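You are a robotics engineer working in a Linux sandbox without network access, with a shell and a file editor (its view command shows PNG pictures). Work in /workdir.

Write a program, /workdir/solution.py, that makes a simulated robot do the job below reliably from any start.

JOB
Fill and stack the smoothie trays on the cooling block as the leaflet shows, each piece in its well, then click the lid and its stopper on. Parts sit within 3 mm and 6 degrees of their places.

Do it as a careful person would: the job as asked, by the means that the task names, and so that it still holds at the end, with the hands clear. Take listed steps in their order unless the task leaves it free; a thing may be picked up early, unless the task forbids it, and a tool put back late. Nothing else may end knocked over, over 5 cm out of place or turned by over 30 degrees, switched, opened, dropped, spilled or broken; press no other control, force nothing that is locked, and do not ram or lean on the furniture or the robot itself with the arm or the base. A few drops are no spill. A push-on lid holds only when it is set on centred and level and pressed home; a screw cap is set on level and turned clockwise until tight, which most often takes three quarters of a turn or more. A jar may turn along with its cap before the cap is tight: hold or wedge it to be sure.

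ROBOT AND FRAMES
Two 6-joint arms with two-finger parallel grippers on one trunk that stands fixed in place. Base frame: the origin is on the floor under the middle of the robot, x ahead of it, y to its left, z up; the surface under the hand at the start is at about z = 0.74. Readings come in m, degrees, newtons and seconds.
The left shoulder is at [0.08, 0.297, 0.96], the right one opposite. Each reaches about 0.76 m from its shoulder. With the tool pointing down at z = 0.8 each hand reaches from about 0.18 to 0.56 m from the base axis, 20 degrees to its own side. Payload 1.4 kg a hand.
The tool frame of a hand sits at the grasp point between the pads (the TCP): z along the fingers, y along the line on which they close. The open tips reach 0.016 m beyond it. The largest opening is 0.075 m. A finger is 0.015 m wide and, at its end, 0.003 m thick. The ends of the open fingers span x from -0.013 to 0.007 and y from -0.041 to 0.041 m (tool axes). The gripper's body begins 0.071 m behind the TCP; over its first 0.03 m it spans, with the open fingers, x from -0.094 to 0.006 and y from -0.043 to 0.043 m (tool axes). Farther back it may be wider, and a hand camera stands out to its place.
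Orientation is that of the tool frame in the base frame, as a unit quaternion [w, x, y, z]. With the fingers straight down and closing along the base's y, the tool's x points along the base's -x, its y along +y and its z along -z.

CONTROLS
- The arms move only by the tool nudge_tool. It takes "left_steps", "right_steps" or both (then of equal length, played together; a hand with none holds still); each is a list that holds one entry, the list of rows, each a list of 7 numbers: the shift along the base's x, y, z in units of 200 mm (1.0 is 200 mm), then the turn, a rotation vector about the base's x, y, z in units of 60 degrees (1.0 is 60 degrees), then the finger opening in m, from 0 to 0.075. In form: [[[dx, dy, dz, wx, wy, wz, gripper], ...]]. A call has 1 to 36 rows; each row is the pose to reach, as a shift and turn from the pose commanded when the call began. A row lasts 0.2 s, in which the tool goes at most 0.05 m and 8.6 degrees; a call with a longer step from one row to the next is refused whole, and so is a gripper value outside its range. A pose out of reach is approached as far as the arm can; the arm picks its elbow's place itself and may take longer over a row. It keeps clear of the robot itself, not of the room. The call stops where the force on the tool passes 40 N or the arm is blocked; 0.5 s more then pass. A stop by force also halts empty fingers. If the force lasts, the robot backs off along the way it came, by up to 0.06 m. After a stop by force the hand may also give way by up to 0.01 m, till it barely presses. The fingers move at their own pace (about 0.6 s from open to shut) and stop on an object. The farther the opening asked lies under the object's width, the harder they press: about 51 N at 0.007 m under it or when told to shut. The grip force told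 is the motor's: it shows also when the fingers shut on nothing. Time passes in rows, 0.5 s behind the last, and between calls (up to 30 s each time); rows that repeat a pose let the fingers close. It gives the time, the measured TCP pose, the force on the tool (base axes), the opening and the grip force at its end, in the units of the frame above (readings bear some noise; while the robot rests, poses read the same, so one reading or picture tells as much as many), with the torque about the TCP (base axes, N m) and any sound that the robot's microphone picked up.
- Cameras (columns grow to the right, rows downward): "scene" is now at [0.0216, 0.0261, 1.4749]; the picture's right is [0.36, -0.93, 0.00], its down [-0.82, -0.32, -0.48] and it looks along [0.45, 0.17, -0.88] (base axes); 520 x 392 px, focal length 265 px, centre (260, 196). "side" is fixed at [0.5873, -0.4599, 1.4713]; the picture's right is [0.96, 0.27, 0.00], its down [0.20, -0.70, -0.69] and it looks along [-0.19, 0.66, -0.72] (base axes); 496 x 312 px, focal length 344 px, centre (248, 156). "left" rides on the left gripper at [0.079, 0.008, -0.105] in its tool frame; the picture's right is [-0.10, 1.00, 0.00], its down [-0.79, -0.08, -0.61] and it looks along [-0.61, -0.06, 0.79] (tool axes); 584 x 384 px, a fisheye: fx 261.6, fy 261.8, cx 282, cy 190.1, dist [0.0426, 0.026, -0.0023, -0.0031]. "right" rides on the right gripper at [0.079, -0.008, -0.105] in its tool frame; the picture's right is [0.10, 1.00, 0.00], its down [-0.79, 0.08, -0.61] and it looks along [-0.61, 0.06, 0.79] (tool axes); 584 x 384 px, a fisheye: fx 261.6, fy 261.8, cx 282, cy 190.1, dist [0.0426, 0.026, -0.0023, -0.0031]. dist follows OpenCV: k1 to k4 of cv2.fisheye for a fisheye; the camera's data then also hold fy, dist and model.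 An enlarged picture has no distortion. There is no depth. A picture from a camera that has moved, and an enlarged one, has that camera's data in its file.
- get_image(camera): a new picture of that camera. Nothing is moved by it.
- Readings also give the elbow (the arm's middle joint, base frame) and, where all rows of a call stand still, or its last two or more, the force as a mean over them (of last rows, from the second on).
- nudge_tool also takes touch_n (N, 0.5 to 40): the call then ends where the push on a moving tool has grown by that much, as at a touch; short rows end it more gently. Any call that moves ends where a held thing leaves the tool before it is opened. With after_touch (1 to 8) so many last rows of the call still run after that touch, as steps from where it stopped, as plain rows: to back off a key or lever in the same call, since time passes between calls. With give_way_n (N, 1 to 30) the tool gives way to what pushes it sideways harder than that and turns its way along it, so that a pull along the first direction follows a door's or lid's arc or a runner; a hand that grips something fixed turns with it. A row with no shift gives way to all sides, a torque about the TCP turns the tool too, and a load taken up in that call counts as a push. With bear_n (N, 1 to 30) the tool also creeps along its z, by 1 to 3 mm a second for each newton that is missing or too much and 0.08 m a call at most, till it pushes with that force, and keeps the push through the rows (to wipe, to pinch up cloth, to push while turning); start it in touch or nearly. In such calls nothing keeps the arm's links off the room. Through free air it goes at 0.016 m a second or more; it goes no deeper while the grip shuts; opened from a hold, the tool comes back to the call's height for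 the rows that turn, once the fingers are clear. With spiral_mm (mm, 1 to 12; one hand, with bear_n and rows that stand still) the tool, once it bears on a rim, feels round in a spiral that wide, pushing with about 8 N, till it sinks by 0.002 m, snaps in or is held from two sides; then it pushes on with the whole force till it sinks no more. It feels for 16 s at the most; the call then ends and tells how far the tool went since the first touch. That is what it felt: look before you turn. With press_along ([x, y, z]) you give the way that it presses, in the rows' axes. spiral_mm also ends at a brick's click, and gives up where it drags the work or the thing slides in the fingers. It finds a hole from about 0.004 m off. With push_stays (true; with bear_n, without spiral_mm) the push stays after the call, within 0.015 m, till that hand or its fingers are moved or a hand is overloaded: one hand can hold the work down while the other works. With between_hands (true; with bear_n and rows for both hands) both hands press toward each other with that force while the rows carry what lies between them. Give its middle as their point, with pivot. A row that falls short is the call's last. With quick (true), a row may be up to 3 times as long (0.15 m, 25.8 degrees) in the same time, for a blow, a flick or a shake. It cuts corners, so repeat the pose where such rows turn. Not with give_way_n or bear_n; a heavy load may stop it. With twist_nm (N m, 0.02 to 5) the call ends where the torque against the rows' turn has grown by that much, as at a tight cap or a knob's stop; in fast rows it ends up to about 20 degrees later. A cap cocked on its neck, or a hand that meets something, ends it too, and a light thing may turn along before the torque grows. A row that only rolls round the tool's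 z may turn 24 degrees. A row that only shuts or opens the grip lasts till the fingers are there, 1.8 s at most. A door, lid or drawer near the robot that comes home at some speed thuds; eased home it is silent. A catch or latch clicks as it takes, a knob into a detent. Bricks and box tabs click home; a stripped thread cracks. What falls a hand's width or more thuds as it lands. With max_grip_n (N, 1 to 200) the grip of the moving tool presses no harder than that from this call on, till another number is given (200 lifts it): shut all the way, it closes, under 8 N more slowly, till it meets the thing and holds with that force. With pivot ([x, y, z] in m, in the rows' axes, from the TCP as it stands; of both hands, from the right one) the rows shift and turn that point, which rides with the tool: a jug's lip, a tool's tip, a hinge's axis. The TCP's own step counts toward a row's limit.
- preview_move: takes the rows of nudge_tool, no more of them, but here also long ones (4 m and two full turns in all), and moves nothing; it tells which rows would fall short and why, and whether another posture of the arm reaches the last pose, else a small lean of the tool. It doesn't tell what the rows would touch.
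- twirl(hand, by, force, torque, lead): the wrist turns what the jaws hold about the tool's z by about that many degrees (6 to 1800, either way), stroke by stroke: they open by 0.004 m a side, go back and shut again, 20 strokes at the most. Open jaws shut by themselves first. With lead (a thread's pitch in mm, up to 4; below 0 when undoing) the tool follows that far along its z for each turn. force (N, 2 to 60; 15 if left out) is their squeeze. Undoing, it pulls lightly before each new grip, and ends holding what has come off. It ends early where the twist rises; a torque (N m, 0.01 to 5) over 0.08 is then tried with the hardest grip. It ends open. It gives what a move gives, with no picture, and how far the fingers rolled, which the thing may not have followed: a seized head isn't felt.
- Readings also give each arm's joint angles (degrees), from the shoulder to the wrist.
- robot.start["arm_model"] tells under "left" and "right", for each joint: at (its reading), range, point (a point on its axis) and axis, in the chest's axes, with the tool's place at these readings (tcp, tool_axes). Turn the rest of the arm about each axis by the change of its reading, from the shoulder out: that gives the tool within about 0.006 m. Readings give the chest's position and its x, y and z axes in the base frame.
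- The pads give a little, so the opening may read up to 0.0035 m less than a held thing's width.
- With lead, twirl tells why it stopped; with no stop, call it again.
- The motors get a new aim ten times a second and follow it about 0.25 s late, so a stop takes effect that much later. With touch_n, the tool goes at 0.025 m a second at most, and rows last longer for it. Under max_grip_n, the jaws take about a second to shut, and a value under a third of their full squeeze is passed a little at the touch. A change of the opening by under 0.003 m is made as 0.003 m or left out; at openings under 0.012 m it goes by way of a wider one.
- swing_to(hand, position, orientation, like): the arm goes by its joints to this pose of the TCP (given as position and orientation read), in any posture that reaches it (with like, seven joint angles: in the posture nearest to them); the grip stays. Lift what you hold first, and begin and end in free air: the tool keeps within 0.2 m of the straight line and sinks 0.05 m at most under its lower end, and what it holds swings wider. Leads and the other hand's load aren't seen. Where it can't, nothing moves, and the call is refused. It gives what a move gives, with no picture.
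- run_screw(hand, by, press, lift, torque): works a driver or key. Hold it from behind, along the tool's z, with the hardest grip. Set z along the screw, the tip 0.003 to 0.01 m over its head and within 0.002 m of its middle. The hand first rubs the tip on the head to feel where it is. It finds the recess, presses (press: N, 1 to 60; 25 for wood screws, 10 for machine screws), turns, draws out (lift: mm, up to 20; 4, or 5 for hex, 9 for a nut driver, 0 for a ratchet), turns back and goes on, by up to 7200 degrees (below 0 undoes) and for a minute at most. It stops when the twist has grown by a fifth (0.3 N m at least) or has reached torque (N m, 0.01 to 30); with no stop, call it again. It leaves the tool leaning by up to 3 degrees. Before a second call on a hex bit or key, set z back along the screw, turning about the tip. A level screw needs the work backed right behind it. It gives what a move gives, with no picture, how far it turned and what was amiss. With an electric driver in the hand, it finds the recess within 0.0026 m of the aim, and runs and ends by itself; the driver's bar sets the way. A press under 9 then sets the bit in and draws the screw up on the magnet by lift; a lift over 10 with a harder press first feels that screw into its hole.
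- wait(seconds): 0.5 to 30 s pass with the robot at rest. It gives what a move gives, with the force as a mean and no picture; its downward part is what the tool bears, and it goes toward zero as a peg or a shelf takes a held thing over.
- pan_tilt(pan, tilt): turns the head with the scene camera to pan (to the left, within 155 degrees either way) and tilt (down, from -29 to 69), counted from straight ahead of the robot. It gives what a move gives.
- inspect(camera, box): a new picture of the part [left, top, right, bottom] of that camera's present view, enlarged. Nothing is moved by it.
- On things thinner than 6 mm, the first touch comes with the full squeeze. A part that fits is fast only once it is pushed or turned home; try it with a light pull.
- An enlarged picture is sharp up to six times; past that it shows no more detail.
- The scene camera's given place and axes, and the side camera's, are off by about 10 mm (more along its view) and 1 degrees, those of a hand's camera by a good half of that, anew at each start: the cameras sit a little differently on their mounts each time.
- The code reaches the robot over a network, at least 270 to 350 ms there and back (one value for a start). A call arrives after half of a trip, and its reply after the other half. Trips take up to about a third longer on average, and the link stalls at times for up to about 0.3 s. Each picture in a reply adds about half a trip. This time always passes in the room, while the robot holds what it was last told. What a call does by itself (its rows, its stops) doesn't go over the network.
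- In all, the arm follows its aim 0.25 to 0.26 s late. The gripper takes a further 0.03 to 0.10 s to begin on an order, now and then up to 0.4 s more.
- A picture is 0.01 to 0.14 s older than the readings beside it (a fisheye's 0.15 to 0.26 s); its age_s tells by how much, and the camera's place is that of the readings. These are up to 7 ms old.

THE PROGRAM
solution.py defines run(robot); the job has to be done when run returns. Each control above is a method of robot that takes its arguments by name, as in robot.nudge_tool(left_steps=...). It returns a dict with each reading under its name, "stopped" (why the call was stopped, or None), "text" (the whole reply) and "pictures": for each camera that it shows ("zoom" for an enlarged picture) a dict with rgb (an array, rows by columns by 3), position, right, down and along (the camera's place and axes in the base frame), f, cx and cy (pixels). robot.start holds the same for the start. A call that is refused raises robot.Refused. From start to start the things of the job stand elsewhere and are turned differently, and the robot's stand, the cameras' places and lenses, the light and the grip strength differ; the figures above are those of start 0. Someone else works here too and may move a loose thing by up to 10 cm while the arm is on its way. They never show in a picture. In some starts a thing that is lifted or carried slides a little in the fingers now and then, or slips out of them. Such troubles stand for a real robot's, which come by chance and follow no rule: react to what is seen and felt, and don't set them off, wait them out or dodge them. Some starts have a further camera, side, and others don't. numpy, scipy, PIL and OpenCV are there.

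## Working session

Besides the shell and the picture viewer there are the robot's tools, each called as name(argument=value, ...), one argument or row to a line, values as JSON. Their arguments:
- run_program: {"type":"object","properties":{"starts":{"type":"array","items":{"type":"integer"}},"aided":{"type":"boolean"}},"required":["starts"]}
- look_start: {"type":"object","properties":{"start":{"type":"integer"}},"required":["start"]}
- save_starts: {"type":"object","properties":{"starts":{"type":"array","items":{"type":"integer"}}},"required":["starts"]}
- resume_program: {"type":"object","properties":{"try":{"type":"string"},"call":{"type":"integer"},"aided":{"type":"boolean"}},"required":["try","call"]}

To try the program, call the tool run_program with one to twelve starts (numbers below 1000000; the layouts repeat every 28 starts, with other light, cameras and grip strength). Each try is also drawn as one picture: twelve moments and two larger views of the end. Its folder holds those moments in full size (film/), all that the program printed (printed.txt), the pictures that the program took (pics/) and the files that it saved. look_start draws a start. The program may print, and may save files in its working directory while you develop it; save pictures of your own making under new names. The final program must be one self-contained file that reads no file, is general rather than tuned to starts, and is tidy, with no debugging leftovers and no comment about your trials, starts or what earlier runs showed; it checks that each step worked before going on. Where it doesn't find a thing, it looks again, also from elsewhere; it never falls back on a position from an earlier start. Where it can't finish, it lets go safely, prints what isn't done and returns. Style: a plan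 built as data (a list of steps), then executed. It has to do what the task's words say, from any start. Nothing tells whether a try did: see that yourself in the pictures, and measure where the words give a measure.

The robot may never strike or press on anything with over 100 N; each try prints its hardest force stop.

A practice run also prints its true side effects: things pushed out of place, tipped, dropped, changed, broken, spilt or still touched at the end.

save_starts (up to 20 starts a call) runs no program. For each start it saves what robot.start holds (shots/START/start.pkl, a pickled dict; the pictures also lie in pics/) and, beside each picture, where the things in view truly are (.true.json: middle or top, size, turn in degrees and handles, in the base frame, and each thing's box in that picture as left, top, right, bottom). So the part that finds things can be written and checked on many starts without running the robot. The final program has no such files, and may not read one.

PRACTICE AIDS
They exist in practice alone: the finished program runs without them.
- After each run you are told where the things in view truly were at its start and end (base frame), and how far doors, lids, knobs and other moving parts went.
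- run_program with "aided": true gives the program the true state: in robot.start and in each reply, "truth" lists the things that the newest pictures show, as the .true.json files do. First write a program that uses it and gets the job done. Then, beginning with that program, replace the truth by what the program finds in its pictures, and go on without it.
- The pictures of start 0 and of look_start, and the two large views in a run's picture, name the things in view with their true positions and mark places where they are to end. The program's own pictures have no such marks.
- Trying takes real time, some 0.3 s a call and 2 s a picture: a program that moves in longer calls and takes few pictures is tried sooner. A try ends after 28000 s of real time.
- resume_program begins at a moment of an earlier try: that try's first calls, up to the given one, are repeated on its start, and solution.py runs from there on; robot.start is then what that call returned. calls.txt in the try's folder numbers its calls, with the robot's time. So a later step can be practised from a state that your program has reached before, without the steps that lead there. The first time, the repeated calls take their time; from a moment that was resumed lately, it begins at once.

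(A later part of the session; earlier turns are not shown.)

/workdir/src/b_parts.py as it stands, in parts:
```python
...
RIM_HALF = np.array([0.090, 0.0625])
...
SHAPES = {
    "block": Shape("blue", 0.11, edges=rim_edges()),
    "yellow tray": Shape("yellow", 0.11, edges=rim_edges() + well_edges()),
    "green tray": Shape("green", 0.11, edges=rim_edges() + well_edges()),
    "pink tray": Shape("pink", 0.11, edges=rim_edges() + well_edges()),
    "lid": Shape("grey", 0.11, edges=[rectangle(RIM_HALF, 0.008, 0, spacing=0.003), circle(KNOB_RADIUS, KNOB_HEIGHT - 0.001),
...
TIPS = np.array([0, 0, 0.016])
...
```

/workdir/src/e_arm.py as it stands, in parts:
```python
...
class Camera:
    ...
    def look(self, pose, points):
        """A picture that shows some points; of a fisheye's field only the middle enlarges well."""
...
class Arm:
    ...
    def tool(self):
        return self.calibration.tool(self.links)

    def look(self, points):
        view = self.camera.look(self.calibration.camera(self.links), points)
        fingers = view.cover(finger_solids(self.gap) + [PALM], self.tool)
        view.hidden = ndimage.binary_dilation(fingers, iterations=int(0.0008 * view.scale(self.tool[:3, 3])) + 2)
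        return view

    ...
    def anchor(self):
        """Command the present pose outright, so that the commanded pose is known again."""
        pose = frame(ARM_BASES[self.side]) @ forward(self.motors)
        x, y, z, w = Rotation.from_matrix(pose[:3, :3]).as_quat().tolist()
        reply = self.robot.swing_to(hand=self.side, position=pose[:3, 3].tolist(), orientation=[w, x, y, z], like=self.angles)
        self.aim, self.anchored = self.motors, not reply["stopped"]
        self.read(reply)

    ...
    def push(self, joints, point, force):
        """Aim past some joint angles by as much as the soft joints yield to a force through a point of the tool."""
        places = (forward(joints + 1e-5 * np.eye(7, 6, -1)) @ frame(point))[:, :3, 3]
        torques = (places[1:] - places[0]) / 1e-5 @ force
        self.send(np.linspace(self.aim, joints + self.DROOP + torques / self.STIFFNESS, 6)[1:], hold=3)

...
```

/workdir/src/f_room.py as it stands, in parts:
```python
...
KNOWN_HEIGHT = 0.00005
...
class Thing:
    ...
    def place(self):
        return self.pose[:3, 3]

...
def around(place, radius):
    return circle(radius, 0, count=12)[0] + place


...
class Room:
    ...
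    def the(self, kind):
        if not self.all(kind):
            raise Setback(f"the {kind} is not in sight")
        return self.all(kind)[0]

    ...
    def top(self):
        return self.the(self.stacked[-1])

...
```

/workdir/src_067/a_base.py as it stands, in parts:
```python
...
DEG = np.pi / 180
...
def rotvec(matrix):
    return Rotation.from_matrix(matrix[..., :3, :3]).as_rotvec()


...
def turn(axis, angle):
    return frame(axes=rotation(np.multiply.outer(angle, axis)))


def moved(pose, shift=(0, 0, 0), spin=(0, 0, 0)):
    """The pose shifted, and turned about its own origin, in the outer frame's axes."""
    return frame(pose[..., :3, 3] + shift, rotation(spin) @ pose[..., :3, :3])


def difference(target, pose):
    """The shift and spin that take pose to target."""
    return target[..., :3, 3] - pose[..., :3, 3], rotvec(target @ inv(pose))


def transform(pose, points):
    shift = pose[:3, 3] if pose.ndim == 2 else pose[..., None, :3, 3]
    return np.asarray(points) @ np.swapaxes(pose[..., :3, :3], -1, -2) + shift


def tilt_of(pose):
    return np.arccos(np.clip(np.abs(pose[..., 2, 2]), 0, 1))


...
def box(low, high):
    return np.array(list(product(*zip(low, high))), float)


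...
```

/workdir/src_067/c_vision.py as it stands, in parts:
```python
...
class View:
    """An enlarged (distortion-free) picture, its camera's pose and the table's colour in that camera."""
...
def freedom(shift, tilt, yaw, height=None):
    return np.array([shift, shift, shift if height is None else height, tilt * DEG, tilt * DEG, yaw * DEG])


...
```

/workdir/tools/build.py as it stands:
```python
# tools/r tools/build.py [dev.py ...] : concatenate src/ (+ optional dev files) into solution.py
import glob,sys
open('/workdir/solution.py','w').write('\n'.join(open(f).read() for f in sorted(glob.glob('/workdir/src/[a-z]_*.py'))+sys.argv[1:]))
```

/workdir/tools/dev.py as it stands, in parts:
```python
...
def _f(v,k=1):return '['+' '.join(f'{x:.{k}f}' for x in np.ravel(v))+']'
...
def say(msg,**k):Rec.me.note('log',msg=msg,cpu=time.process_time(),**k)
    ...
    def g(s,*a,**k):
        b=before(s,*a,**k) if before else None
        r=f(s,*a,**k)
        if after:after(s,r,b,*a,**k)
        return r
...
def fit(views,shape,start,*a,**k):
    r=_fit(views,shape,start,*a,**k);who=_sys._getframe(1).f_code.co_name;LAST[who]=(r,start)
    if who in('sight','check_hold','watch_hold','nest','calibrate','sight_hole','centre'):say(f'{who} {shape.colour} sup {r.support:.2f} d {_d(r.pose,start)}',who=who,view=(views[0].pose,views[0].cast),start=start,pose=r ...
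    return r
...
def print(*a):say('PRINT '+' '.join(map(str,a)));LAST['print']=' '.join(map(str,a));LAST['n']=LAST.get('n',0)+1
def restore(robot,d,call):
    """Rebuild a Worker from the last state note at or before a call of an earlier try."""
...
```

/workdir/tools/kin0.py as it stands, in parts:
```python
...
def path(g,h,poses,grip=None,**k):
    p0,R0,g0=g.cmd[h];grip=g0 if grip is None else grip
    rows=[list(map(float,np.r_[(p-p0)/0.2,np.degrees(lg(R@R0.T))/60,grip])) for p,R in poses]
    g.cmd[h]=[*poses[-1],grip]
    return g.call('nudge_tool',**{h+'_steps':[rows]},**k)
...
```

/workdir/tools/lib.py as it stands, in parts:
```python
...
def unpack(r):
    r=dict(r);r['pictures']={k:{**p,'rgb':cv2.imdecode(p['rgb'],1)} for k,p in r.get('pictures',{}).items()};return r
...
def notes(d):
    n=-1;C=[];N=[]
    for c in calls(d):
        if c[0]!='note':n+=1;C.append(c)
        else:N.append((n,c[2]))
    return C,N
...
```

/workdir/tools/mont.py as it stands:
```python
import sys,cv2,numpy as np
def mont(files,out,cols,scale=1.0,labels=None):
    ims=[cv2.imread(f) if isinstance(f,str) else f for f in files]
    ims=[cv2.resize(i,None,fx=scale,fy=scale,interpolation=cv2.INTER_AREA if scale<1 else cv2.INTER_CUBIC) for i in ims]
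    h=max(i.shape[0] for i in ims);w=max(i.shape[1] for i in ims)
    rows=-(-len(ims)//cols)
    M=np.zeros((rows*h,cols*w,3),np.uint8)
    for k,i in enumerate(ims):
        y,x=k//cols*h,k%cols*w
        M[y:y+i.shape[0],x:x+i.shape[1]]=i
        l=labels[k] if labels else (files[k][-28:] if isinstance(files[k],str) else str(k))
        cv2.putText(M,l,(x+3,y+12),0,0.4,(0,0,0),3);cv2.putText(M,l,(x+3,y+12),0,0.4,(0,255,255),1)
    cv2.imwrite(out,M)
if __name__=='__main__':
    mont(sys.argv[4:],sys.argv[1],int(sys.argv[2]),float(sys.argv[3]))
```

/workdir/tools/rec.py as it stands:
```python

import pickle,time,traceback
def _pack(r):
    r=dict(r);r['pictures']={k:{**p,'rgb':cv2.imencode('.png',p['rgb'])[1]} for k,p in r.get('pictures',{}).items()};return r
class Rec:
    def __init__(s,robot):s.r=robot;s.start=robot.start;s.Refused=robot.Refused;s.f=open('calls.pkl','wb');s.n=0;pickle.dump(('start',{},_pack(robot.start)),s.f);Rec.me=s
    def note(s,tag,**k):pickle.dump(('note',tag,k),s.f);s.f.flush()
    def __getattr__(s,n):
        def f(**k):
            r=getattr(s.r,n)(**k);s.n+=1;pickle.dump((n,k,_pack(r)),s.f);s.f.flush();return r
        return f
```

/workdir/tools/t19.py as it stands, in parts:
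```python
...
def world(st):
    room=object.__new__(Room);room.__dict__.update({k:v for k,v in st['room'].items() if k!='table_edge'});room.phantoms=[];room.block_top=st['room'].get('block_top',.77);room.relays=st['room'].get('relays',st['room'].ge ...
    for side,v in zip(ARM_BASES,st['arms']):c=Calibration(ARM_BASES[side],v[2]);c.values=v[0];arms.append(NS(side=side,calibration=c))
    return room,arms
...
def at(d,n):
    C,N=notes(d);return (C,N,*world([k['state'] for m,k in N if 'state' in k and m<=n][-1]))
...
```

```bash
cd /workdir; tools/r <<'E'
from t19 import *
import glob
R={}
for d in sorted(glob.glob('/workdir/runs/071_*')):
    C,N=notes(d);print(d[-8:]);prev=None
    for n,k in N:
        if 'trial' in k:
            T=C[n][2].get('truth') or [];S={t['name'][0]:np.array(t['centre'])*1e3 for t in T if t['size'][0]>.15}
            print(n,k['msg'][6:],*[(S[q]-S['c'])[:2].round().astype(int) for q in 'ygp' if q in S and 'c' in S])
            R.setdefault(k['trial'][0],[]).append(k['trial'][1:])
        elif k.get('msg','').startswith(('PRINT','clicked')):print(n,k['msg'][-200:])
for k,v in sorted(R.items()):print(k,np.mean(v,0).round(2),np.max(v,0).round(1))
E
```

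```text
start404
143 PRINT pink tray on the green tray: the pink tray does not look as it did
271 PRINT banana in the pink tray (middle): the fingers did not get round the banana
543 (0.001, 4, 4, 1) calls 11 [2.9 1.5 0.6] end [0.3 -0.5] [-1  0] [0 1] [0 0]
561 (0.001, 2, 7, 0.8) calls 10 [2.0 1.4 0.8 0.2] end [0.0 -0.1] [-1  0] [0 0] [0 0]
570 (0, 2, 7, 0.8) calls 1 [0.1] end [-0.1 -0.0] [-1  0] [0 0] [0 0]
579 (0.002, 3, 5, 0.8) calls 1 [0.2] end [0.0 -0.2] [-1  0] [0 0] [0 0]
588 (0.001, 4, 4, 1) calls 1 [0.3] end [0.1 -0.3] [-1  0] [0 0] [0 0]
597 (0.001, 2, 7, 0.8) calls 1 [0.4] end [-0.1 -0.4] [-1  0] [0 0] [0 0]
606 (0, 2, 7, 0.8) calls 1 [0.6] end [0.1 -0.6] [-1  0] [0 1] [0 0]
615 (0.002, 3, 5, 0.8) calls 1 [0.6] end [-0.1 -0.6] [-1  0] [0 1] [1 0]
629 (0.001, 4, 4, 1) calls 6 [0.7 0.4] end [-0.1 -0.6] [-1  0] [0 1] [0 0]
638 (0.001, 2, 7, 0.8) calls 1 [0.6] end [0.2 -0.5] [-1  0] [0 1] [0 0]
647 (0, 2, 7, 0.8) calls 1 [0.5] end [0.1 -0.5] [-1  0] [0 1] [0 0]
664 (0.002, 3, 5, 0.8) calls 9 [0.7 0.7 0.2] end [-0.4 -0.6] [-1  0] [0 1] [0 0]
start478
261 PRINT date in the pink tray (long 2): the fingers did not get round the date
288 PRINT date in the pink tray (long 2): the date is not in the hand as it should be
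596 (0.001, 4, 4, 1) calls 20 [3.0 2.6 0.8 0.7] end [-0.4 0.3] [0 0] [0 0] [ 1 -1]
605 (0.001, 2, 7, 0.8) calls 1 [0.6] end [-0.4 0.3] [0 0] [0 0] [ 1 -1]
614 (0, 2, 7, 0.8) calls 1 [0.5] end [-0.4 0.0] [0 0] [0 0] [ 1 -1]
623 (0.002, 3, 5, 0.8) calls 1 [0.4] end [-0.4 0.1] [0 0] [0 0] [ 1 -1]
632 (0.001, 4, 4, 1) calls 1 [0.4] end [-0.3 0.1] [0 0] [0 0] [ 1 -1]
641 (0.001, 2, 7, 0.8) calls 1 [0.2] end [-0.1 0.1] [0 0] [0 0] [ 1 -1]
650 (0, 2, 7, 0.8) calls 1 [0.0] end [0.0 0.0] [0 0] [0 0] [ 1 -1]
659 (0.002, 3, 5, 0.8) calls 1 [0.1] end [-0.0 -0.3] [0 0] [0 0] [1 0]
668 (0.001, 4, 4, 1) calls 1 [0.4] end [0.1 -0.5] [0 0] [0 0] [1 0]
677 (0.001, 2, 7, 0.8) calls 1 [0.4] end [0.0 -0.5] [0 0] [0 0] [1 0]
692 (0, 2, 7, 0.8) calls 7 [0.8 0.7 0.5] end [-0.0 -0.5] [0 0] [0 0] [1 0]
701 (0.002, 3, 5, 0.8) calls 1 [0.4] end [0.1 -0.4] [0 0] [0 0] [1 0]
start550
533 PRINT lid on the pink tray: the lid did not click
560 PRINT lid on the pink tray: the lid did not click
583 PRINT lid on the pink tray: the lid did not click
659 (0.001, 4, 4, 1) calls 20 [2.4 1.0 0.7 0.8] end [0.5 -0.4] [0 0] [-1  1] [0 1]
673 (0.001, 2, 7, 0.8) calls 6 [1.6 0.7 0.3] end [0.2 -1.1] [0 0] [-1  1] [0 1]
702 (0, 2, 7, 0.8) calls 21 [1.1 0.7 0.7 0.8 0.9 0.9 0.8] end [0.7 -0.1] [0 0] [-1  1] [-1  0]
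723 (0.002, 3, 5, 0.8) calls 13 [1.2 1.8 0.6 0.2] end [-0.2 -1.0] [0 0] [0 0] [0 1]
742 (0.001, 4, 4, 1) calls 11 [0.6 0.7 0.2] end [0.0 -0.2] [0 0] [0 0] [0 0]
754 (0.001, 2, 7, 0.8) calls 4 [1.3 0.5] end [0.2 -0.3] [0 0] [0 1] [0 0]
763 (0, 2, 7, 0.8) calls 1 [0.5] end [0.2 -0.4] [0 1] [0 1] [0 0]
772 (0.002, 3, 5, 0.8) calls 1 [0.4] end [0.2 -0.4] [0 1] [0 1] [0 0]
791 (0.001, 4, 4, 1) calls 11 [0.7 0.7 0.3] end [-0.2 -0.7] [0 1] [0 1] [0 1]
806 (0.001, 2, 7, 0.8) calls 7 [0.6 0.9 0.5] end [0.6 -0.7] [0 1] [-1  1] [-1  1]
815 (0, 2, 7, 0.8) calls 1 [0.4] end [-0.0 -0.5] [0 1] [0 1] [0 1]
832 (0.002, 3, 5, 0.8) calls 9 [0.7 1.2 0.1] end [0.7 -1.0] [0 1] [-1  1] [-1  1]
(0, 2, 7, 0.8) [3.89 0.5  0.42] [21.   1.1  0.7]
(0.001, 2, 7, 0.8) [3.56 0.85 0.52] [10.   2.   1.1]
(0.001, 4, 4, 1) [9.11 1.26 0.5 ] [20.   3.   0.7]
(0.002, 3, 5, 0.8) [4.11 0.54 0.59] [13.   1.2  1.2]
```

```bash
cd /workdir; tools/r <<'E'
from t19 import *
def show(d,a,b,pat=None):
    C,N=notes(d)
    for n,k in N:
        m=k.get('msg','')
        if a<=n<=b and m and not k.get('quiet') and not m.startswith(('settle','survey')) and (not pat or m.startswith(pat)):print(n,m[:150])
show('071_start550',500,533);show('071_start550',534,640,('push','lowered','PRINT','==='))
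E
```

```text
501 sight grey sup 0.86 d [-0.0 -1.9 -0.8 -0.0 0.1 -0.3]
501 approach right lid at [511.7 -91.6 756.2] yaw 75 tilt 0.1 cost 7.1 w 0.038 lean 30 on 5.3
510 shut gap 36.2 force 50.1
512 check_hold grey sup 0.79 d [-2.6 0.1 0.0 0.1 -0.1 -0.4]
514 carried to [382.4 145.8 866.5] yaw 18 tilt 0.1 lean 30
515 check_hold grey sup 0.70 d [0.1 0.1 0.1 0.1 0.1 -0.0]
516 watch_hold grey sup 0.48 d [-1.9 0.5 -0.0 -0.0 0.0 0.2]
516 nest pink sup 0.43 d [-0.1 0.4 -0.0 0.0 -0.0 0.0]
519 lowered h 10.0 miss 2.0 off [-2.1 -0.6 10.1 0.0 -0.0 0.2]
520 check_hold grey sup 0.64 d [-1.1 -1.4 0.7 0.1 -0.0 0.3]
521 watch_hold grey sup 0.46 d [0.1 -1.2 -0.0 0.7 -0.8 -0.1]
524 lowered h -1.0 miss 0.9 off [-0.8 -1.1 1.8 1.2 -0.7 -0.0]
525 lowered h -1.0 miss 1.4 off [-1.2 -0.3 -1.5 0.3 -0.0 -0.1]
526 push [-1.0 -2.0 -0.0] moved [-1.6 -2.7 0.2 -0.6 0.3 -0.1]
527 push [-0.7 -1.3 -6.0] moved [-4.4 -4.5 -3.3 -3.3 1.7 0.8]
528 push [-0.0 -0.0 -14.0] moved [-1.4 -0.3 -2.5 -0.5 0.4 0.0]
529 push [-0.0 -0.0 -26.0] moved [-3.3 -3.0 -7.7 -1.0 1.1 0.1]
530 push [-0.0 -0.0 -32.0] moved [-1.0 -0.4 -4.5 -0.3 0.4 0.1]
531 push [-0.0 -0.0 -37.0] moved [-1.7 -0.3 -2.0 -0.3 0.3 0.1]
532 push [0.0 0.0 0.0] moved [6.8 6.2 16.9 1.9 -2.1 -0.4]
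532 press False calls 5
533 PRINT lid on the pink tray: the lid did not click
537 === lid on the pink tray
545 lowered h 10.0 miss 2.2 off [-1.7 -0.7 8.5 -0.1 0.1 0.1]
551 lowered h -1.0 miss 0.4 off [-0.0 -0.3 -0.4 0.2 -0.0 -0.0]
552 lowered h -1.0 miss 2.6 off [-0.6 -2.8 -1.0 -0.3 0.4 -0.3]
553 push [-2.0 1.0 0.0] moved [-2.2 1.7 1.1 0.5 0.6 0.0]
554 push [-1.3 0.7 -6.0] moved [-5.6 2.2 -5.7 1.0 1.8 0.7]
555 push [-0.0 -0.0 -14.0] moved [0.3 -3.0 -2.7 -0.2 0.1 -0.2]
556 push [-0.0 -0.0 -26.0] moved [-2.5 -2.6 -4.6 -0.6 0.7 0.1]
557 push [-0.0 -0.0 -32.0] moved [-1.1 -0.8 -6.4 -0.5 0.5 0.2]
558 push [-0.0 -0.0 -37.0] moved [-0.8 -0.8 -1.6 -0.2 0.2 0.1]
559 push [0.0 0.0 0.0] moved [7.9 4.5 16.7 1.8 -2.0 -0.6]
560 PRINT lid on the pink tray: the lid did not click
563 === lid on the pink tray
570 lowered h 10.0 miss 1.4 off [-1.3 -0.7 9.9 0.3 -0.2 0.1]
574 lowered h -1.0 miss 0.9 off [-1.1 -0.5 2.1 1.9 -1.3 0.2]
575 lowered h -1.0 miss 1.7 off [-2.0 -0.3 -0.1 0.8 -0.5 0.2]
576 push [-1.0 -2.0 -0.0] moved [-0.2 -0.3 0.5 -0.1 0.1 -0.0]
577 push [-0.7 -1.3 -6.0] moved [-3.1 -8.9 -4.5 -5.1 1.9 -0.3]
578 push [-0.0 -0.0 -14.0] moved [-0.8 0.7 -1.7 -0.3 0.3 0.1]
579 push [-0.0 -0.0 -26.0] moved [-3.0 -3.4 -7.1 -1.2 1.0 0.1]
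580 push [-0.0 -0.0 -32.0] moved [-1.1 -1.2 -5.5 -0.6 0.5 0.0]
581 push [-0.0 -0.0 -37.0] moved [-0.3 -0.0 -0.9 -0.1 0.1 0.1]
582 push [0.0 0.0 0.0] moved [7.6 7.8 16.6 2.3 -2.3 -0.3]
583 PRINT lid on the pink tray: the lid did not click
586 === lid on the pink tray
593 lowered h 2.0 miss 0.9 off [0.3 -0.6 0.8 -0.1 -0.1 0.1]
601 === lid on the pink tray
621 lowered h 10.0 miss 1.8 off [-1.3 1.0 8.7 0.4 0.2 -0.1]
625 lowered h -1.0 miss 0.8 off [0.4 -0.1 1.6 -0.3 -0.9 0.0]
626 lowered h -1.0 miss 0.4 off [-0.1 -0.2 -1.0 0.0 0.1 -0.2]
627 push [-2.0 1.0 0.0] moved [-4.0 1.2 1.3 0.3 0.8 0.0]
628 push [-1.3 0.6 -6.0] moved [0.5 3.6 -4.5 1.7 1.5 0.7]
629 push [-0.0 -0.0 -14.0] moved [0.9 -0.3 -1.3 0.2 -0.2 -0.1]
630 push [-0.0 -0.0 -26.0] moved [-1.0 0.7 -2.8 0.5 0.5 -0.1]
631 push [0.0 0.0 0.0] moved [1.5 -2.3 3.0 -0.7 -0.3 -0.0]
632 push [1.0 2.0 -2.0] moved [0.5 1.5 -0.6 0.2 -0.1 0.2]
633 push [0.6 1.3 -6.0] moved [0.5 0.2 -0.1 0.1 -0.1 0.0]
634 push [-0.0 -0.0 -14.0] moved [-0.9 0.6 -0.6 0.2 0.2 0.0]
635 push [0.0 0.0 0.0] moved [0.8 -1.4 1.3 -0.4 -0.1 -0.0]
640 lowered h 1.0 miss 0.6 off [-0.5 -0.1 0.9 -0.1 -0.3 -0.1]
```

```bash
cd /workdir; tools/r <<'E'
from t19 import *
for d in ('071_start550','071_start478','071_start404'):
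    C,N=notes(d);print(d);seen={}
    for n,k in N:
        m=k.get('msg','')
        if m.startswith(('===','PRINT')) and 'pink tray (' in m:print(n,m[:3],m[m.index('(')-30 if 0 else 4:][:90].replace(' in the pink tray',''),end='; ')
        if k.get('who')=='sits':
            key=tuple((k['seat'][:3,3]*50).round());e=norm(difference(k['pose'],k['seat'])[0])*1e3
            if abs(seen.get(key,9)-e)>.25:print(f"[{k['kind'][:3]} {e:.1f} {k['ok']}]",end=' ');seen[key]=e
    print()
E
```

```text
071_start550
183 === date (long 1); 208 === date (long 1); [dat 0.5 True] 244 === date (long 2); [dat 1.0 True] 280 === banana (middle); [ban 0.9 True] 323 === apricot (round 1); [apr 2.1 False] 360 === apricot (round 1); [apr 0.9 True] 398 === apricot (round 2); [apr 2.8 False] 437 === apricot (round 2); [apr 1.3 True] 
071_start478
184 === date (long 1); 212 === date (long 1); [dat 0.4 True] 249 === date (long 2); 261 PRI T date (long 2): the fingers did not get round the date; 268 === date (long 2); 288 PRI T date (long 2): the date is not in the hand as it should be; 295 === date (long 2); [dat 2.2 False] 336 === date (long 2); [dat 0.4 True] 367 === banana (middle); [ban 0.9 True] 401 === apricot (round 1); [apr 3.3 False] 440 === apricot (round 1); [apr 0.5 True] 471 === apricot (round 2); [apr 1.1 True] 
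071_start404
190 === date (long 1); [dat 0.6 True] 226 === date (long 2); [dat 0.7 True] 262 === banana (middle); 271 PRI T banana (middle): the fingers did not get round the banana; 276 === banana (middle); 313 === banana (middle); [ban 0.8 True] 349 === apricot (round 1); [apr 0.8 True] 387 === apricot (round 2); [dat 1.5 True] [apr 1.8 False] 421 === apricot (round 2); [dat 0.7 True] 461 === apricot (round 2); [dat 0.4 True] [apr 1.0 True] 
```

```bash
cd /workdir; tools/r <<'E'
from t19 import *
for d,rng in (('070_start550',range(240,246)),('071_start550',[*range(525,533),*range(552,560),*range(575,583)]),('058_start550',range(1098,1108))):
    C,N=notes(d);print(d)
    for n in rng:
        c=C[n]
        if c[0]!='nudge_tool':continue
        side='left' if 'left_steps' in c[1] else 'right';st=[k['state'] for m,k in N if 'state' in k and m<=n][-1];room,arms=world(st)
        A=c[2][side+'_joint angles'];mi=1 if side=='left' else -1;q=np.array([-mi*A[0],A[1],A[3],A[4],mi*(A[5]-90),-mi*A[6]])*DEG
        hold=[x for x in st['held'][3:] if np.shape(x)==(4,4)][1]
        L=arms[side=='right'].calibration.tool(q)@inv(hold);top=room.the('pink tray').pose
        rel=inv(top)@L;sp=rotvec(rel@turn(Z,np.pi*(rel[0,0]<0)))/DEG
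        T=c[2].get('truth') or [];S={t['name'][0]:np.array(t['centre'])*1e3 for t in T if t['size'][0]>.15}
        print(n,side[0],(rel[:3,3]*1e3).round(1),sp.round(1),c[2][side+'_contact_force'],c[2][side+'_finger_gap'],(S['p']-S['c']).round()[:2],c[2].get('heard') or '')
E
```

```text
070_start550
240 r [0.  1.9 8.7] [ 3.  -2.1  0.1] [1.0, 1.2, 0.4] 0.0371 [0. 2.] 
241 r [-1.5 -1.6  7.5] [ 2.6 -1.5  0. ] [0.9, 1.6, 3.5] 0.0371 [0. 2.] 
242 r [-6.4 -4.7  4. ] [-0.2  0.8 -0.1] [-3.9, -3.1, 2.7] 0.0371 [-1. -3.] 
243 r [-7.3 -4.7  0.9] [-0.9  1.   0.1] [-2.1, -1.7, 11.5] 0.0371 [-1. -3.] 
244 r [-9.5 -7.1 -5.3] [-1.9  1.6  0.3] [1.6, 0.9, 24.4] 0.0371 [-1. -3.] snap
245 r [-4.1 -4.3  4.2] [-0.9  0.2  0.1] [-2.4, -1.5, -1.4] 0.0371 [ 0. -3.] 
071_start550
525 r [-2.3  0.6  8.1] [ 3. -2.  0.] [2.5, 2.2, -0.2] 0.0362 [2. 2.] 
526 r [-4.3 -1.7  7.1] [ 2.5 -1.5 -0.1] [1.1, 1.3, 0.5] 0.0362 [0. 0.] 
527 r [-10.5  -4.6   3.3] [-0.2  1.1  0.8] [-2.7, -3.9, 2.3] 0.0362 [-1. -2.] 
528 r [-12.2  -4.2   0.8] [-0.4  1.7  0.8] [0.2, -0.7, 13.8] 0.0362 [-1. -2.] 
529 r [-16.4  -5.9  -6.9] [-1.1  3.1  0.9] [-1.3, -2.2, 24.1] 0.0362 [-1. -2.] 
530 r [-17.4  -6.1 -11.4] [-1.3  3.6  1.1] [0.6, -0.1, 29.2] 0.0362 [-1. -2.] 
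531 r [-19.1  -5.9 -13.4] [-1.4  3.9  1.2] [-1.6, -2.4, 32.3] 0.0362 [-1. -2.] 
532 r [-9.1 -3.6  5.1] [-0.2  1.2  0.5] [-2.6, -3.2, -2.1] 0.0362 [-1. -2.] 
552 r [-2.7 -0.9  7.9] [-3.  -1.4 -0.1] [-2.0, -2.9, -2.4] 0.0362 [-1. -2.] 
553 r [-4.4  1.6  7.6] [-2.2 -0.9 -0. ] [-0.3, -2.3, -0.7] 0.0362 [-1. -2.] 
554 r [-7.   3.   3.6] [-0.6  0.4  0.4] [3.2, 3.0, 7.6] 0.0362 [-1. -1.] 
555 r [-7.6 -0.   0.9] [-0.7  0.6  0.2] [1.4, 5.7, 15.4] 0.0362 [-1. -1.] 
556 r [-11.6  -1.2  -5.4] [-1.2  1.5  0.4] [-0.4, -0.5, 23.5] 0.0362 [-1. -2.] 
557 r [-12.9  -1.7 -11.7] [-1.6  2.2  0.6] [-1.4, 2.0, 28.7] 0.0362 [-1. -2.] 
558 r [-14.5  -1.4 -13.3] [-1.7  2.5  0.8] [-0.3, 0.6, 32.6] 0.0362 [-1. -2.] 
559 r [-4.  -1.2  5.1] [-0.6 -0.2 -0.1] [-1.5, -1.9, -0.7] 0.0362 [-1. -2.] 
575 r [-1.4 -1.5  9.6] [ 3.4 -2.6 -0. ] [-1.5, -2.1, -1.9] 0.0362 [-1. -2.] 
576 r [-1.6 -1.8  9.9] [ 3.3 -2.5  0.1] [2.4, 3.2, 1.7] 0.0362 [-1. -2.] 
577 r [-9.5 -7.3  5. ] [-1.1  0.9  0. ] [-2.2, -4.5, 3.9] 0.0362 [-1. -2.] 
578 r [-10.3  -6.    3.2] [-1.2  1.3  0.2] [0.1, 0.3, 13.7] 0.0362 [-1. -2.] 
579 r [-13.7  -9.2  -3.8] [-2.1  2.7  0.3] [-0.9, -0.8, 24.3] 0.0362 [-1. -2.] 
580 r [-15.7  -9.3  -9.3] [-2.5  3.4  0.4] [0.2, 0.5, 29.6] 0.0362 [-1. -2.] 
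581 r [-16.   -9.2 -10.2] [-2.5  3.5  0.5] [1.1, 1.2, 34.2] 0.0362 [-1. -2.] 
582 r [-5.9 -4.2  8. ] [-1.   0.4  0.1] [-0.7, -1.3, -0.7] 0.0362 [-1. -2.] 
058_start550
1098 l [ 2.3 -3.1 10. ] [-3.4 -2.5 -0.1] [-1.3, 0.9, -1.9] 0.0371 [0. 0.] 
1099 l [-1.6  1.4  7.9] [-2.6 -1.7 -0.1] [0.7, -1.3, 0.0] 0.0371 [0. 0.] 
1100 l [-4.7  5.3  7.9] [-1.8 -0.9 -0.1] [0.6, -1.7, -0.3] 0.0371 [-2.  1.] 
1101 l [-5.4  3.8  4. ] [-1.  -0.  -0.2] [0.0, 0.1, 4.5] 0.0371 [-3.  1.] 
1102 l [-4.9  3.3  2.9] [-0.8  0.1 -0.3] [-2.1, -0.3, 5.9] 0.0371 [-3.  1.] 
1103 l [-4.7  2.6  2.2] [-1.   0.1 -0.2] [0.5, -0.6, 12.1] 0.0371 [-3.  1.] 
1104 l [-6.   1.7  0.9] [-0.9  0.3 -0.4] [-0.1, 0.0, 16.7] 0.0371 [-3.  1.] 
1105 l [-6.   2.6 -1.2] [-0.7  0.5 -0.2] [0.6, -1.0, 22.3] 0.0371 [-3.  1.] snap
1106 l [-3.8  3.   3.1] [-0.7 -0.  -0.3] [-0.8, 0.2, 0.8] 0.0371 [-3.  1.] 
1107 l [-3.5  2.7  3. ] [-0.8 -0.1 -0.3] [-0.3, 1.2, -0.6] 0.0541 [-3.  1.] 
```

```bash
cd /workdir; grep -l "did not click" runs/0[4-7]*/printed.txt | tr '\n' ' '; echo; tools/r <<'E'
from t19 import *
import os
for r in ('056','057','058','065','066','070','071'):
  out=[]
  for p in sorted(glob.glob(f'runs/{r}_*')):
    d=os.path.basename(p);C,N=notes(d);cur=None
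    for n,k in N:
        m=k.get('msg','')
        if m.startswith('carried') and k['state']['held'][1]=='lid':s=k['state']['held'][0];cur=f"{d[9:]}:{s[0]}{m.split()[-1]}/{C[n][2].get(s+'_finger_gap',0)*1e3:.1f}"
        if m.startswith('press') and cur:out.append(cur+('' if 'True' in m else ' FAIL'));cur=None
  print(r,*out)
C,N=notes('071_start550')
for n,k in N:
    if 533<=n<=566 and k.get('msg','').startswith(('check_hold','watch_hold','nest')):print(n,k['msg'])
E
sed -n 1,60p src/g_plan.py | grep -n "lid" ; grep -n "lid" src/g_plan.py | tail -12
```

```text
runs/051_start426/printed.txt runs/059_start5603/printed.txt runs/059_start9806/printed.txt runs/071_start550/printed.txt 
056 439:l7/37.1 464:r15/37.1 465:l23/36.2 466:r30/37.0 467:l23/36.0 469:l27/36.1 470:l22/37.0 FAIL 470:l21/37.0 471:l30/35.7 472:r30/36.2
057 473:l22/37.1 474:l23/37.0 475:l23/37.0 476:l16/35.6 477:l15/37.0 478:l15/36.3 479:l8/36.0 480:l23/36.1 481:l30/37.1 483:l30/37.0 484:l15/36.2
058 482:r23/37.0 541:l23/37.2 542:l23/36.2 543:l23/35.9 544:l0/36.3 545:l15/37.0 546:l15/36.2 547:l15/36.2 FAIL 547:l14/36.2 FAIL 547:l13/36.2 FAIL 547:l15/36.2 548:r15/36.2 FAIL 548:r14/36.2 549:l15/36.0 550:l0/37.1 551:l30/36.9
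065 14009:l39/37.0 2801:l15/36.9 402:l23/36.0
066
070 404:l0/35.8 478:l38/37.0 484:l16/35.9 550:r30/37.1
071 404:l0/36.2 478:l37/37.0 550:r30/36.2 FAIL 550:r29/36.2 FAIL 550:r27/36.2 FAIL 550:l31/37.1
540 check_hold grey sup 0.70 d [-0.5 1.0 0.4 -0.1 0.0 -0.1]
541 watch_hold grey sup 0.47 d [-1.3 0.1 -0.0 0.1 -1.8 -0.1]
541 nest pink sup 0.46 d [-0.0 0.2 0.0 -0.0 0.0 0.0]
546 check_hold grey sup 0.72 d [-0.9 -0.8 0.4 -0.8 1.6 0.3]
547 watch_hold grey sup 0.52 d [0.9 -0.9 -0.0 0.3 -1.8 -0.3]
566 check_hold grey sup 0.71 d [0.2 1.3 -0.2 -0.8 1.4 0.1]
17:    """The heights of some solids on the table, widened by several margins."""
22:    def __init__(self, solids):
24:        for solid in sorted(solids, key=lambda solid: solid[:, 2].max()):
25:            outline = np.round((solid[:, :2] - self.CORNER) / self.CELL)[:, ::-1].astype(np.int32)
26:            cv2.fillConvexPoly(self.heights, cv2.convexHull(outline), float(max(solid[:, 2].max(), TABLE_Z)))
53:        solids = [PLATE] + [transform(pose, rectangle(half, 0.011, 0)[0]) for pose, half in room.boards]
54:        solids += [strip + room.board[:3, 3] for strip in LEAFLET]
55:        solids += [transform(thing.pose, solid) for thing in room.things if thing is not without for solid in BODIES[thing.kind]]
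56:        super().__init__(solids)
26:            cv2.fillConvexPoly(self.heights, cv2.convexHull(outline), float(max(solid[:, 2].max(), TABLE_Z)))
53:        solids = [PLATE] + [transform(pose, rectangle(half, 0.011, 0)[0]) for pose, half in room.boards]
54:        solids += [strip + room.board[:3, 3] for strip in LEAFLET]
55:        solids += [transform(thing.pose, solid) for thing in room.things if thing is not without for solid in BODIES[thing.kind]]
56:        super().__init__(solids)
75:    "lid": Grip(2 * KNOB_RADIUS, 0.016, 45, 0.0105 * Z),
82:PRESSED = ("lid", "stopper")
83:HARD_TO_SEE_ON = {"banana": BOARD_Z, "nut": BOARD_Z, "lid": TABLE_Z}
99:    elif kind in ROUND or kind == "lid":
100:        rings = {"stopper": [(0.0125, width, 0), (0.002, FLANGE_WIDTH, 4)], "lid": [(0.009, width, 0)]}.get(kind, [(0, width, 0)])
126:        itself = HeightMap([transform(aloft, solid) for solid in BODIES[kind]])
179:        """Points on the thing in the tool frame, set close along the lower edge of a tray or the lid."""
```

```bash
cd /workdir; cat > tools/x26.py <<'E'

def experiment(robot):
    w,_=restore(robot,'071_start550',529);top=w.room.top
    w.room.look(around(top.place,.125))
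    for c in box((*-RIM_HALF,0),(*RIM_HALF,0))[::2]:w.room.look(around(transform(top.pose,c),.03))
    robot.get_image(camera='right')
E
tools/r tools/build.py tools/rec.py tools/dev.py tools/x26.py; head -c 600 runs/071_start550/calls.txt; grep -n "^52[6-9]\|^ *52[6-9]" runs/071_start550/calls.txt | cut -c1-100
```

```text
1 1.3 s pan_tilt
2 1.6 s get_image
3 3.4 s nudge_tool
4 4.4 s swing_to
5 6.0 s nudge_tool
6 7.0 s swing_to
7 8.1 s swing_to
8 13.7 s nudge_tool
9 14.0 s inspect
10 15.5 s swing_to
11 20.7 s nudge_tool
12 21.0 s inspect
13 21.8 s inspect
14 22.4 s inspect
15 23.1 s inspect
16 23.8 s inspect
17 24.8 s inspect
18 25.4 s inspect
19 25.9 s inspect
20 26.5 s inspect
21 27.2 s inspect
22 27.9 s inspect
23 28.8 s inspect
24 29.5 s inspect
25 30.2 s inspect
26 30.7 s inspect
27 31.2 s inspect
28 36.5 s nudge_tool
29 36.8 s inspect
30 41.2 s nudge_tool
31 41.5 s inspect
32 47.6 s nudge_tool
33 47.9 s in526:526 1025.6 s nudge_tool
527:527 1028.0 s nudge_tool
528:528 1030.4 s nudge_tool
529:529 1032.8 s nudge_tool
```

resume_program(
  try="071_start550",
  call=529,
  aided=true,
)

```text
start 550: the program ran to its end; ended at 1038 s after 8 calls; force stops 0; side effects: pack lid is still touched; picture: runs/072_start550/film.png
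truly, at the start (base frame, m): cooling block middle [0.396, 0.142, 0.755], turned -162.0 degrees; yellow freezer tray middle [0.621, 0.515, 0.766], turned 77.0 degrees; banana round middle [0.447, -0.215, 0.76], turned 49.0 degrees; banana round middle [0.379, -0.129, 0.76], turned 13.0 degrees; banana round middle [0.382, -0.072, 0.76], turned 11.0 degrees; large date middle [0.44, -0.14, 0.758], turned 67.0 degrees; large date middle [0.435, -0.073, 0.758], turned 0.0 degrees; green freezer tray middle [0.49, 0.332, 0.768], turned 0.0 degrees; banana round middle [0.382, -0.018, 0.76], turned 11.0 degrees; dried apricot middle [0.327, -0.131, 0.758], turned -10.0 degrees; banana round middle [0.326, -0.24, 0.76], turned -16.0 degrees; brazil nut middle [0.606, -0.271, 0.758], turned 15.0 degrees; brazil nut middle [0.508, -0.24, 0.758], turned -102.0 degrees; pink freezer tray middle [0.365, 0.52, 0.768], turned -90.0 degrees; dried apricot middle [0.275, -0.06, 0.753], turned 73.0 degrees; banana round middle [0.275, -0.177, 0.755], turned -6.0 degrees
truly, at the end (base frame, m): cooling block middle [0.396, 0.142, 0.755], turned -162.0 degrees; yellow freezer tray middle [0.396, 0.141, 0.783], turned 18.0 degrees; banana round middle [0.447, -0.215, 0.76], turned 49.0 degrees; banana round middle [0.379, -0.129, 0.76], turned 13.0 degrees; banana round middle [0.382, -0.072, 0.76], turned 11.0 degrees; large date middle [0.357, 0.096, 0.842], turned 20.0 degrees; large date middle [0.435, -0.073, 0.758], turned 0.0 degrees; green freezer tray middle [0.396, 0.141, 0.814], turned 18.0 degrees; banana round middle [0.382, -0.018, 0.76], turned 11.0 degrees; dried apricot middle [0.453, 0.131, 0.842], turned 0.0 degrees; banana round middle [0.326, -0.24, 0.76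], turned -16.0 degrees; brazil nut middle [0.606, -0.271, 0.758], turned 15.0 degrees; brazil nut middle [0.508, -0.24, 0.758], turned -102.0 degrees; pink freezer tray middle [0.395, 0.14, 0.845], turned -162.0 degrees; dried apricot middle [0.275, -0.06, 0.753], turned 73.0 degrees; banana round middle [0.396, 0.14, 0.844], turned 69.0 degrees
cpu 1 prints None
```

```bash
cd /workdir; ls runs | tail -2; tools/r <<'E'
from t50 import *
import os
d=os.path.basename(sorted(glob.glob('runs/072*'))[0]);C,N=notes(d)
ims=[]
for c in C:
    for k,p in (c[2].get('pictures') or {}).items():
        if c[0] in('inspect',) or k=='right':ims.append(cv2.imdecode(p['rgb'],1))
    for t in c[2].get('truth') or []:
        if 'lid' in t['name']:print(c[0],t['name'],t['centre'],t['yaw'],t['tilt'])
print(len(ims),[i.shape for i in ims])
ims=[cv2.resize(i,(520,392)) for i in ims[-6:]]
cv2.imwrite('v/a.png',np.vstack([np.hstack(ims[:3]),np.hstack(ims[3:])]))
E
```

```text
071_start550
072_start550
6 [(392, 520, 3), (392, 520, 3), (392, 520, 3), (392, 520, 3), (392, 520, 3), (384, 584, 3)]
```

View /workdir/v/a.png

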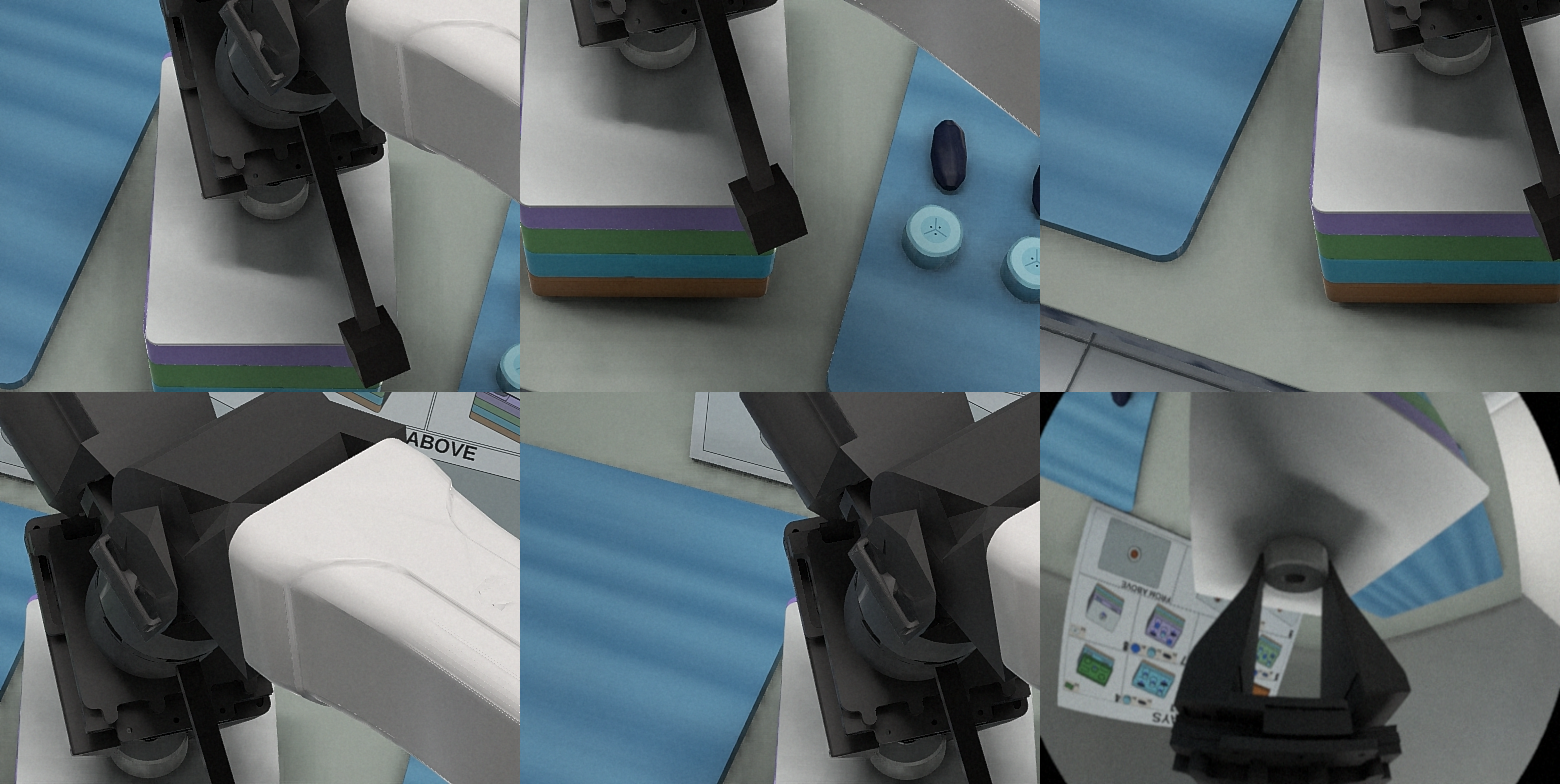

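```bash
cd /workdir; grep -n "^def \|^class " tools/lib.py | cut -c1-110; tools/r <<'E'
from t19 import *
C,N=notes('072_start550');C0,N0,room,arms=at('071_start550',529);st=[k['state'] for m,k in N0 if 'state' in k and m<=529][-1]
i=[n for n,c in enumerate(C) if c[0]=='inspect'][0]
pic=unpack(C[i][2])['pictures']['zoom'];v=View(pic,room.eye,st['cast']);top=room.the('pink tray').pose
for z,fr in ((.004,KNOWN_HEIGHT),(.007,KNOWN_HEIGHT),(.005,.002)):
    f=fit([v],SHAPES['lid'],moved(top,z*Z),freedom(.004,1,1.5,fr),.008);print(z,f.support,((f.pose[:3,3]-room.block_place*[1,1,0])*1e3).round(1),(difference(f.pose,top)[1]/DEG).round(1))
print((top[:3,3]-room.block_place)*1e3)
E
```

```text
6:def draw(view,shape,pose,im=None,col=(255,255,255)):
11:def crop(im,uv,r,size=240):
13:def toolT(r,h):
15:def survey_logs():
23:def edge_pixels(v,sh,pose,reach=.001):
27:def sdist(v,solids,pose,u):
34:def dif(a,b): return np.concatenate(difference(a,b))*MD
36:def plot(series,xr,yr,dx,dy,size=(420,280)):
43:def bundle(solids,d,colour,items,fr,sd=3,its=4):
56:def calls(d):
61:def unpack(r):
63:class Replay:
71:def qof(r,h):
73:def show(d,a=0,b=9999):
85:def pics(d,ns,cols=4,scale=.7,out='v/a.png'):
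88:def lags(d,h='left',a=0,b=9999):
96:def log(d,a=0,b=99999,pat='',skip='^(settle|sits|calibrate)'):
103:def notes(d):
109:def viewof(C,n,pose,cast):return View(unpack(C[n][2])['pictures']['zoom'],pose,cast)
111:def fitpic(C,n,k,size=None):
113:def fitpics(sel,cols=4,scale=.6):
120:def moves(d,thr=.004):
135:def head(d,k=75):
0.004 0.521086564972961 [ -3.4  -4.2 866.5] [-0.2 -0.4  0.4]
0.007 0.29321236103222453 [  3.6  -2.2 869.5] [-0.  -0.9  0.3]
0.005 0.5268047094033191 [ -3.2  -4.1 866. ] [-0.1 -0.4  0.4]
[ 1.89  1.67 91.71]
```

```bash
cd /workdir; cat > tools/x26.py <<'E'

def experiment(robot):
    w,_=restore(robot,'071_start550',529);top=w.room.top;g=w.held;arm=g.arm;arm.anchor();arm.clicked=False
    arm.push(arm.motors,g.point,1*Z);lid=moved(top.pose,.004*Z);R=top.pose[:3,:3]
    def see(tag):
        nonlocal lid
        f=fit([w.room.look(around(top.place,.125))],SHAPES['lid'],moved(lid,(top.place[2]+.004-lid[2,3])*Z),freedom(.004,1,1.5,.001),.008);lid=f.pose
        r=robot.wait(seconds=.5);S={t['name'][0]:np.array(t['centre']) for t in r['truth'] if t['size'][0]>.15};p=(S['p']-S['c'])@R*1e3;l=(lid[:3,3]-w.room.block_place)@R*1e3
        say(f'TRIAL {tag} sup {f.support:.2f} lid {_f(l[:2])} z {(lid[2,3]-top.place[2])*1e3:.1f} tilt {tilt_of(lid)/DEG:.1f} pink {_f(p[:2])} rel {_f((l-p)[:2])} click {arm.clicked}')
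    see('start');J=arm.motors
    for c in [(1,1,0),(1,-1,0),(-1,-1,0),(-1,1,0),(1,1,0),(-1,-1,0)]:
        for k in (1.5,2.5,3.5):
            arm.push(J,TIPS,k*R@c-1*Z);see(f'{c[:2]} {k}')
    arm.push(J,TIPS,0*Z)
E
tools/r tools/build.py tools/rec.py tools/dev.py tools/x26.py
```

```text
(no output)
```

resume_program(
  try="071_start550",
  call=529,
  aided=true,
)

```text
start 550: the program ran to its end; ended at 1118 s after 61 calls; force stops 0; side effects: pack lid is still touched; picture: runs/073_start550/film.png
truly, at the start (base frame, m): cooling block middle [0.396, 0.142, 0.755], turned -162.0 degrees; yellow freezer tray middle [0.621, 0.515, 0.766], turned 77.0 degrees; banana round middle [0.447, -0.215, 0.76], turned 49.0 degrees; banana round middle [0.379, -0.129, 0.76], turned 13.0 degrees; banana round middle [0.382, -0.072, 0.76], turned 11.0 degrees; large date middle [0.44, -0.14, 0.758], turned 67.0 degrees; large date middle [0.435, -0.073, 0.758], turned 0.0 degrees; green freezer tray middle [0.49, 0.332, 0.768], turned 0.0 degrees; banana round middle [0.382, -0.018, 0.76], turned 11.0 degrees; dried apricot middle [0.327, -0.131, 0.758], turned -10.0 degrees; banana round middle [0.326, -0.24, 0.76], turned -16.0 degrees; brazil nut middle [0.606, -0.271, 0.758], turned 15.0 degrees; brazil nut middle [0.508, -0.24, 0.758], turned -102.0 degrees; pink freezer tray middle [0.365, 0.52, 0.768], turned -90.0 degrees; dried apricot middle [0.275, -0.06, 0.753], turned 73.0 degrees; banana round middle [0.275, -0.177, 0.755], turned -6.0 degrees
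truly, at the end (base frame, m): cooling block middle [0.396, 0.142, 0.755], turned -162.0 degrees; yellow freezer tray middle [0.396, 0.142, 0.783], turned 18.0 degrees; banana round middle [0.447, -0.215, 0.76], turned 49.0 degrees; banana round middle [0.379, -0.129, 0.76], turned 13.0 degrees; banana round middle [0.382, -0.072, 0.76], turned 11.0 degrees; large date middle [0.435, -0.073, 0.758], turned 0.0 degrees; green freezer tray middle [0.395, 0.142, 0.814], turned 18.0 degrees; banana round middle [0.382, -0.018, 0.76], turned 11.0 degrees; banana round middle [0.326, -0.24, 0.76], turned -16.0 degrees; brazil nut middle [0.606, -0.271, 0.758], turned 15.0 degrees; brazil nut middle [0.508, -0.24, 0.758], turned -102.0 degrees; pink freezer tray middle [0.395, 0.141, 0.845], turned -162.0 degrees; dried apricot middle [0.275, -0.06, 0.753], turned 73.0 degrees; large date middle [0.434, -0.016, 0.758], turned 14.0 degrees; tray lid middle [0.387, 0.138, 0.872], turned -161.0 degrees; vent stopper middle [0.553, -0.232, 0.761], turned -60.0 degrees
cpu 1 prints None
```

```bash
cd /workdir; tools/r <<'E'
from t19 import *
C,N=notes('073_start550')
for n,k in N:
    if k.get('msg','').startswith(('TRIAL','PRINT')):print(n,k['msg'][6:])
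E
```

```text
6 start sup 0.52 lid [-4.3 -2.7] z 3.8 tilt 0.4 pink [-1.4 -1.4] rel [-2.8 -1.2] click False
9 (1, 1) 1.5 sup 0.55 lid [-2.3 -0.9] z 4.2 tilt 0.5 pink [-1.4 -1.4] rel [-0.9 0.5] click False
12 (1, 1) 2.5 sup 0.40 lid [-1.4 6.4] z 6.6 tilt 0.6 pink [-1.4 -1.4] rel [0.0 7.8] click False
15 (1, 1) 3.5 sup 0.32 lid [-0.9 12.1] z 6.3 tilt 1.6 pink [-1.4 -1.4] rel [0.6 13.6] click False
18 (1, -1) 1.5 sup 0.20 lid [-0.7 15.7] z 4.2 tilt 1.9 pink [-1.4 -1.4] rel [0.7 17.1] click False
21 (1, -1) 2.5 sup 0.20 lid [2.0 13.0] z 4.1 tilt 1.7 pink [-0.5 -1.7] rel [2.5 14.7] click False
24 (1, -1) 3.5 sup 0.20 lid [3.6 9.7] z 4.2 tilt 1.0 pink [0.8 -1.1] rel [2.8 10.8] click False
27 (-1, -1) 1.5 sup 0.19 lid [1.0 9.2] z 3.6 tilt 1.3 pink [0.8 -1.1] rel [0.2 10.3] click False
30 (-1, -1) 2.5 sup 0.21 lid [0.0 9.4] z 3.6 tilt 0.8 pink [-0.2 -0.8] rel [0.2 10.2] click False
33 (-1, -1) 3.5 sup 0.21 lid [-0.8 10.2] z 4.2 tilt 1.1 pink [-1.1 -0.5] rel [0.3 10.7] click False
36 (-1, 1) 1.5 sup 0.22 lid [-1.8 12.6] z 3.5 tilt 1.2 pink [-1.1 -0.5] rel [-0.7 13.1] click False
39 (-1, 1) 2.5 sup 0.21 lid [-6.1 10.3] z 4.1 tilt 1.4 pink [-0.5 1.4] rel [-5.6 8.8] click False
42 (-1, 1) 3.5 sup 0.54 lid [-7.5 2.4] z 4.3 tilt 0.8 pink [-1.5 1.7] rel [-6.1 0.7] click False
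45 (1, 1) 1.5 sup 0.57 lid [-7.1 3.9] z 5.0 tilt 1.2 pink [-0.5 1.4] rel [-6.5 2.5] click False
48 (1, 1) 2.5 sup 0.43 lid [-2.5 11.3] z 6.3 tilt 2.1 pink [-0.5 1.4] rel [-2.0 9.9] click False
51 (1, 1) 3.5 sup 0.34 lid [-3.2 17.1] z 5.9 tilt 3.3 pink [-0.5 1.4] rel [-2.7 15.6] click False
54 (-1, -1) 1.5 sup 0.23 lid [-10.1 22.5] z 3.8 tilt 3.1 pink [-0.5 1.4] rel [-9.6 21.1] click False
57 (-1, -1) 2.5 sup 0.22 lid [-11.2 22.5] z 4.0 tilt 3.5 pink [-0.8 0.5] rel [-10.4 22.0] click False
60 (-1, -1) 3.5 sup 0.25 lid [-11.8 19.3] z 4.3 tilt 3.6 pink [-1.1 -0.5] rel [-10.7 19.8] click False
```

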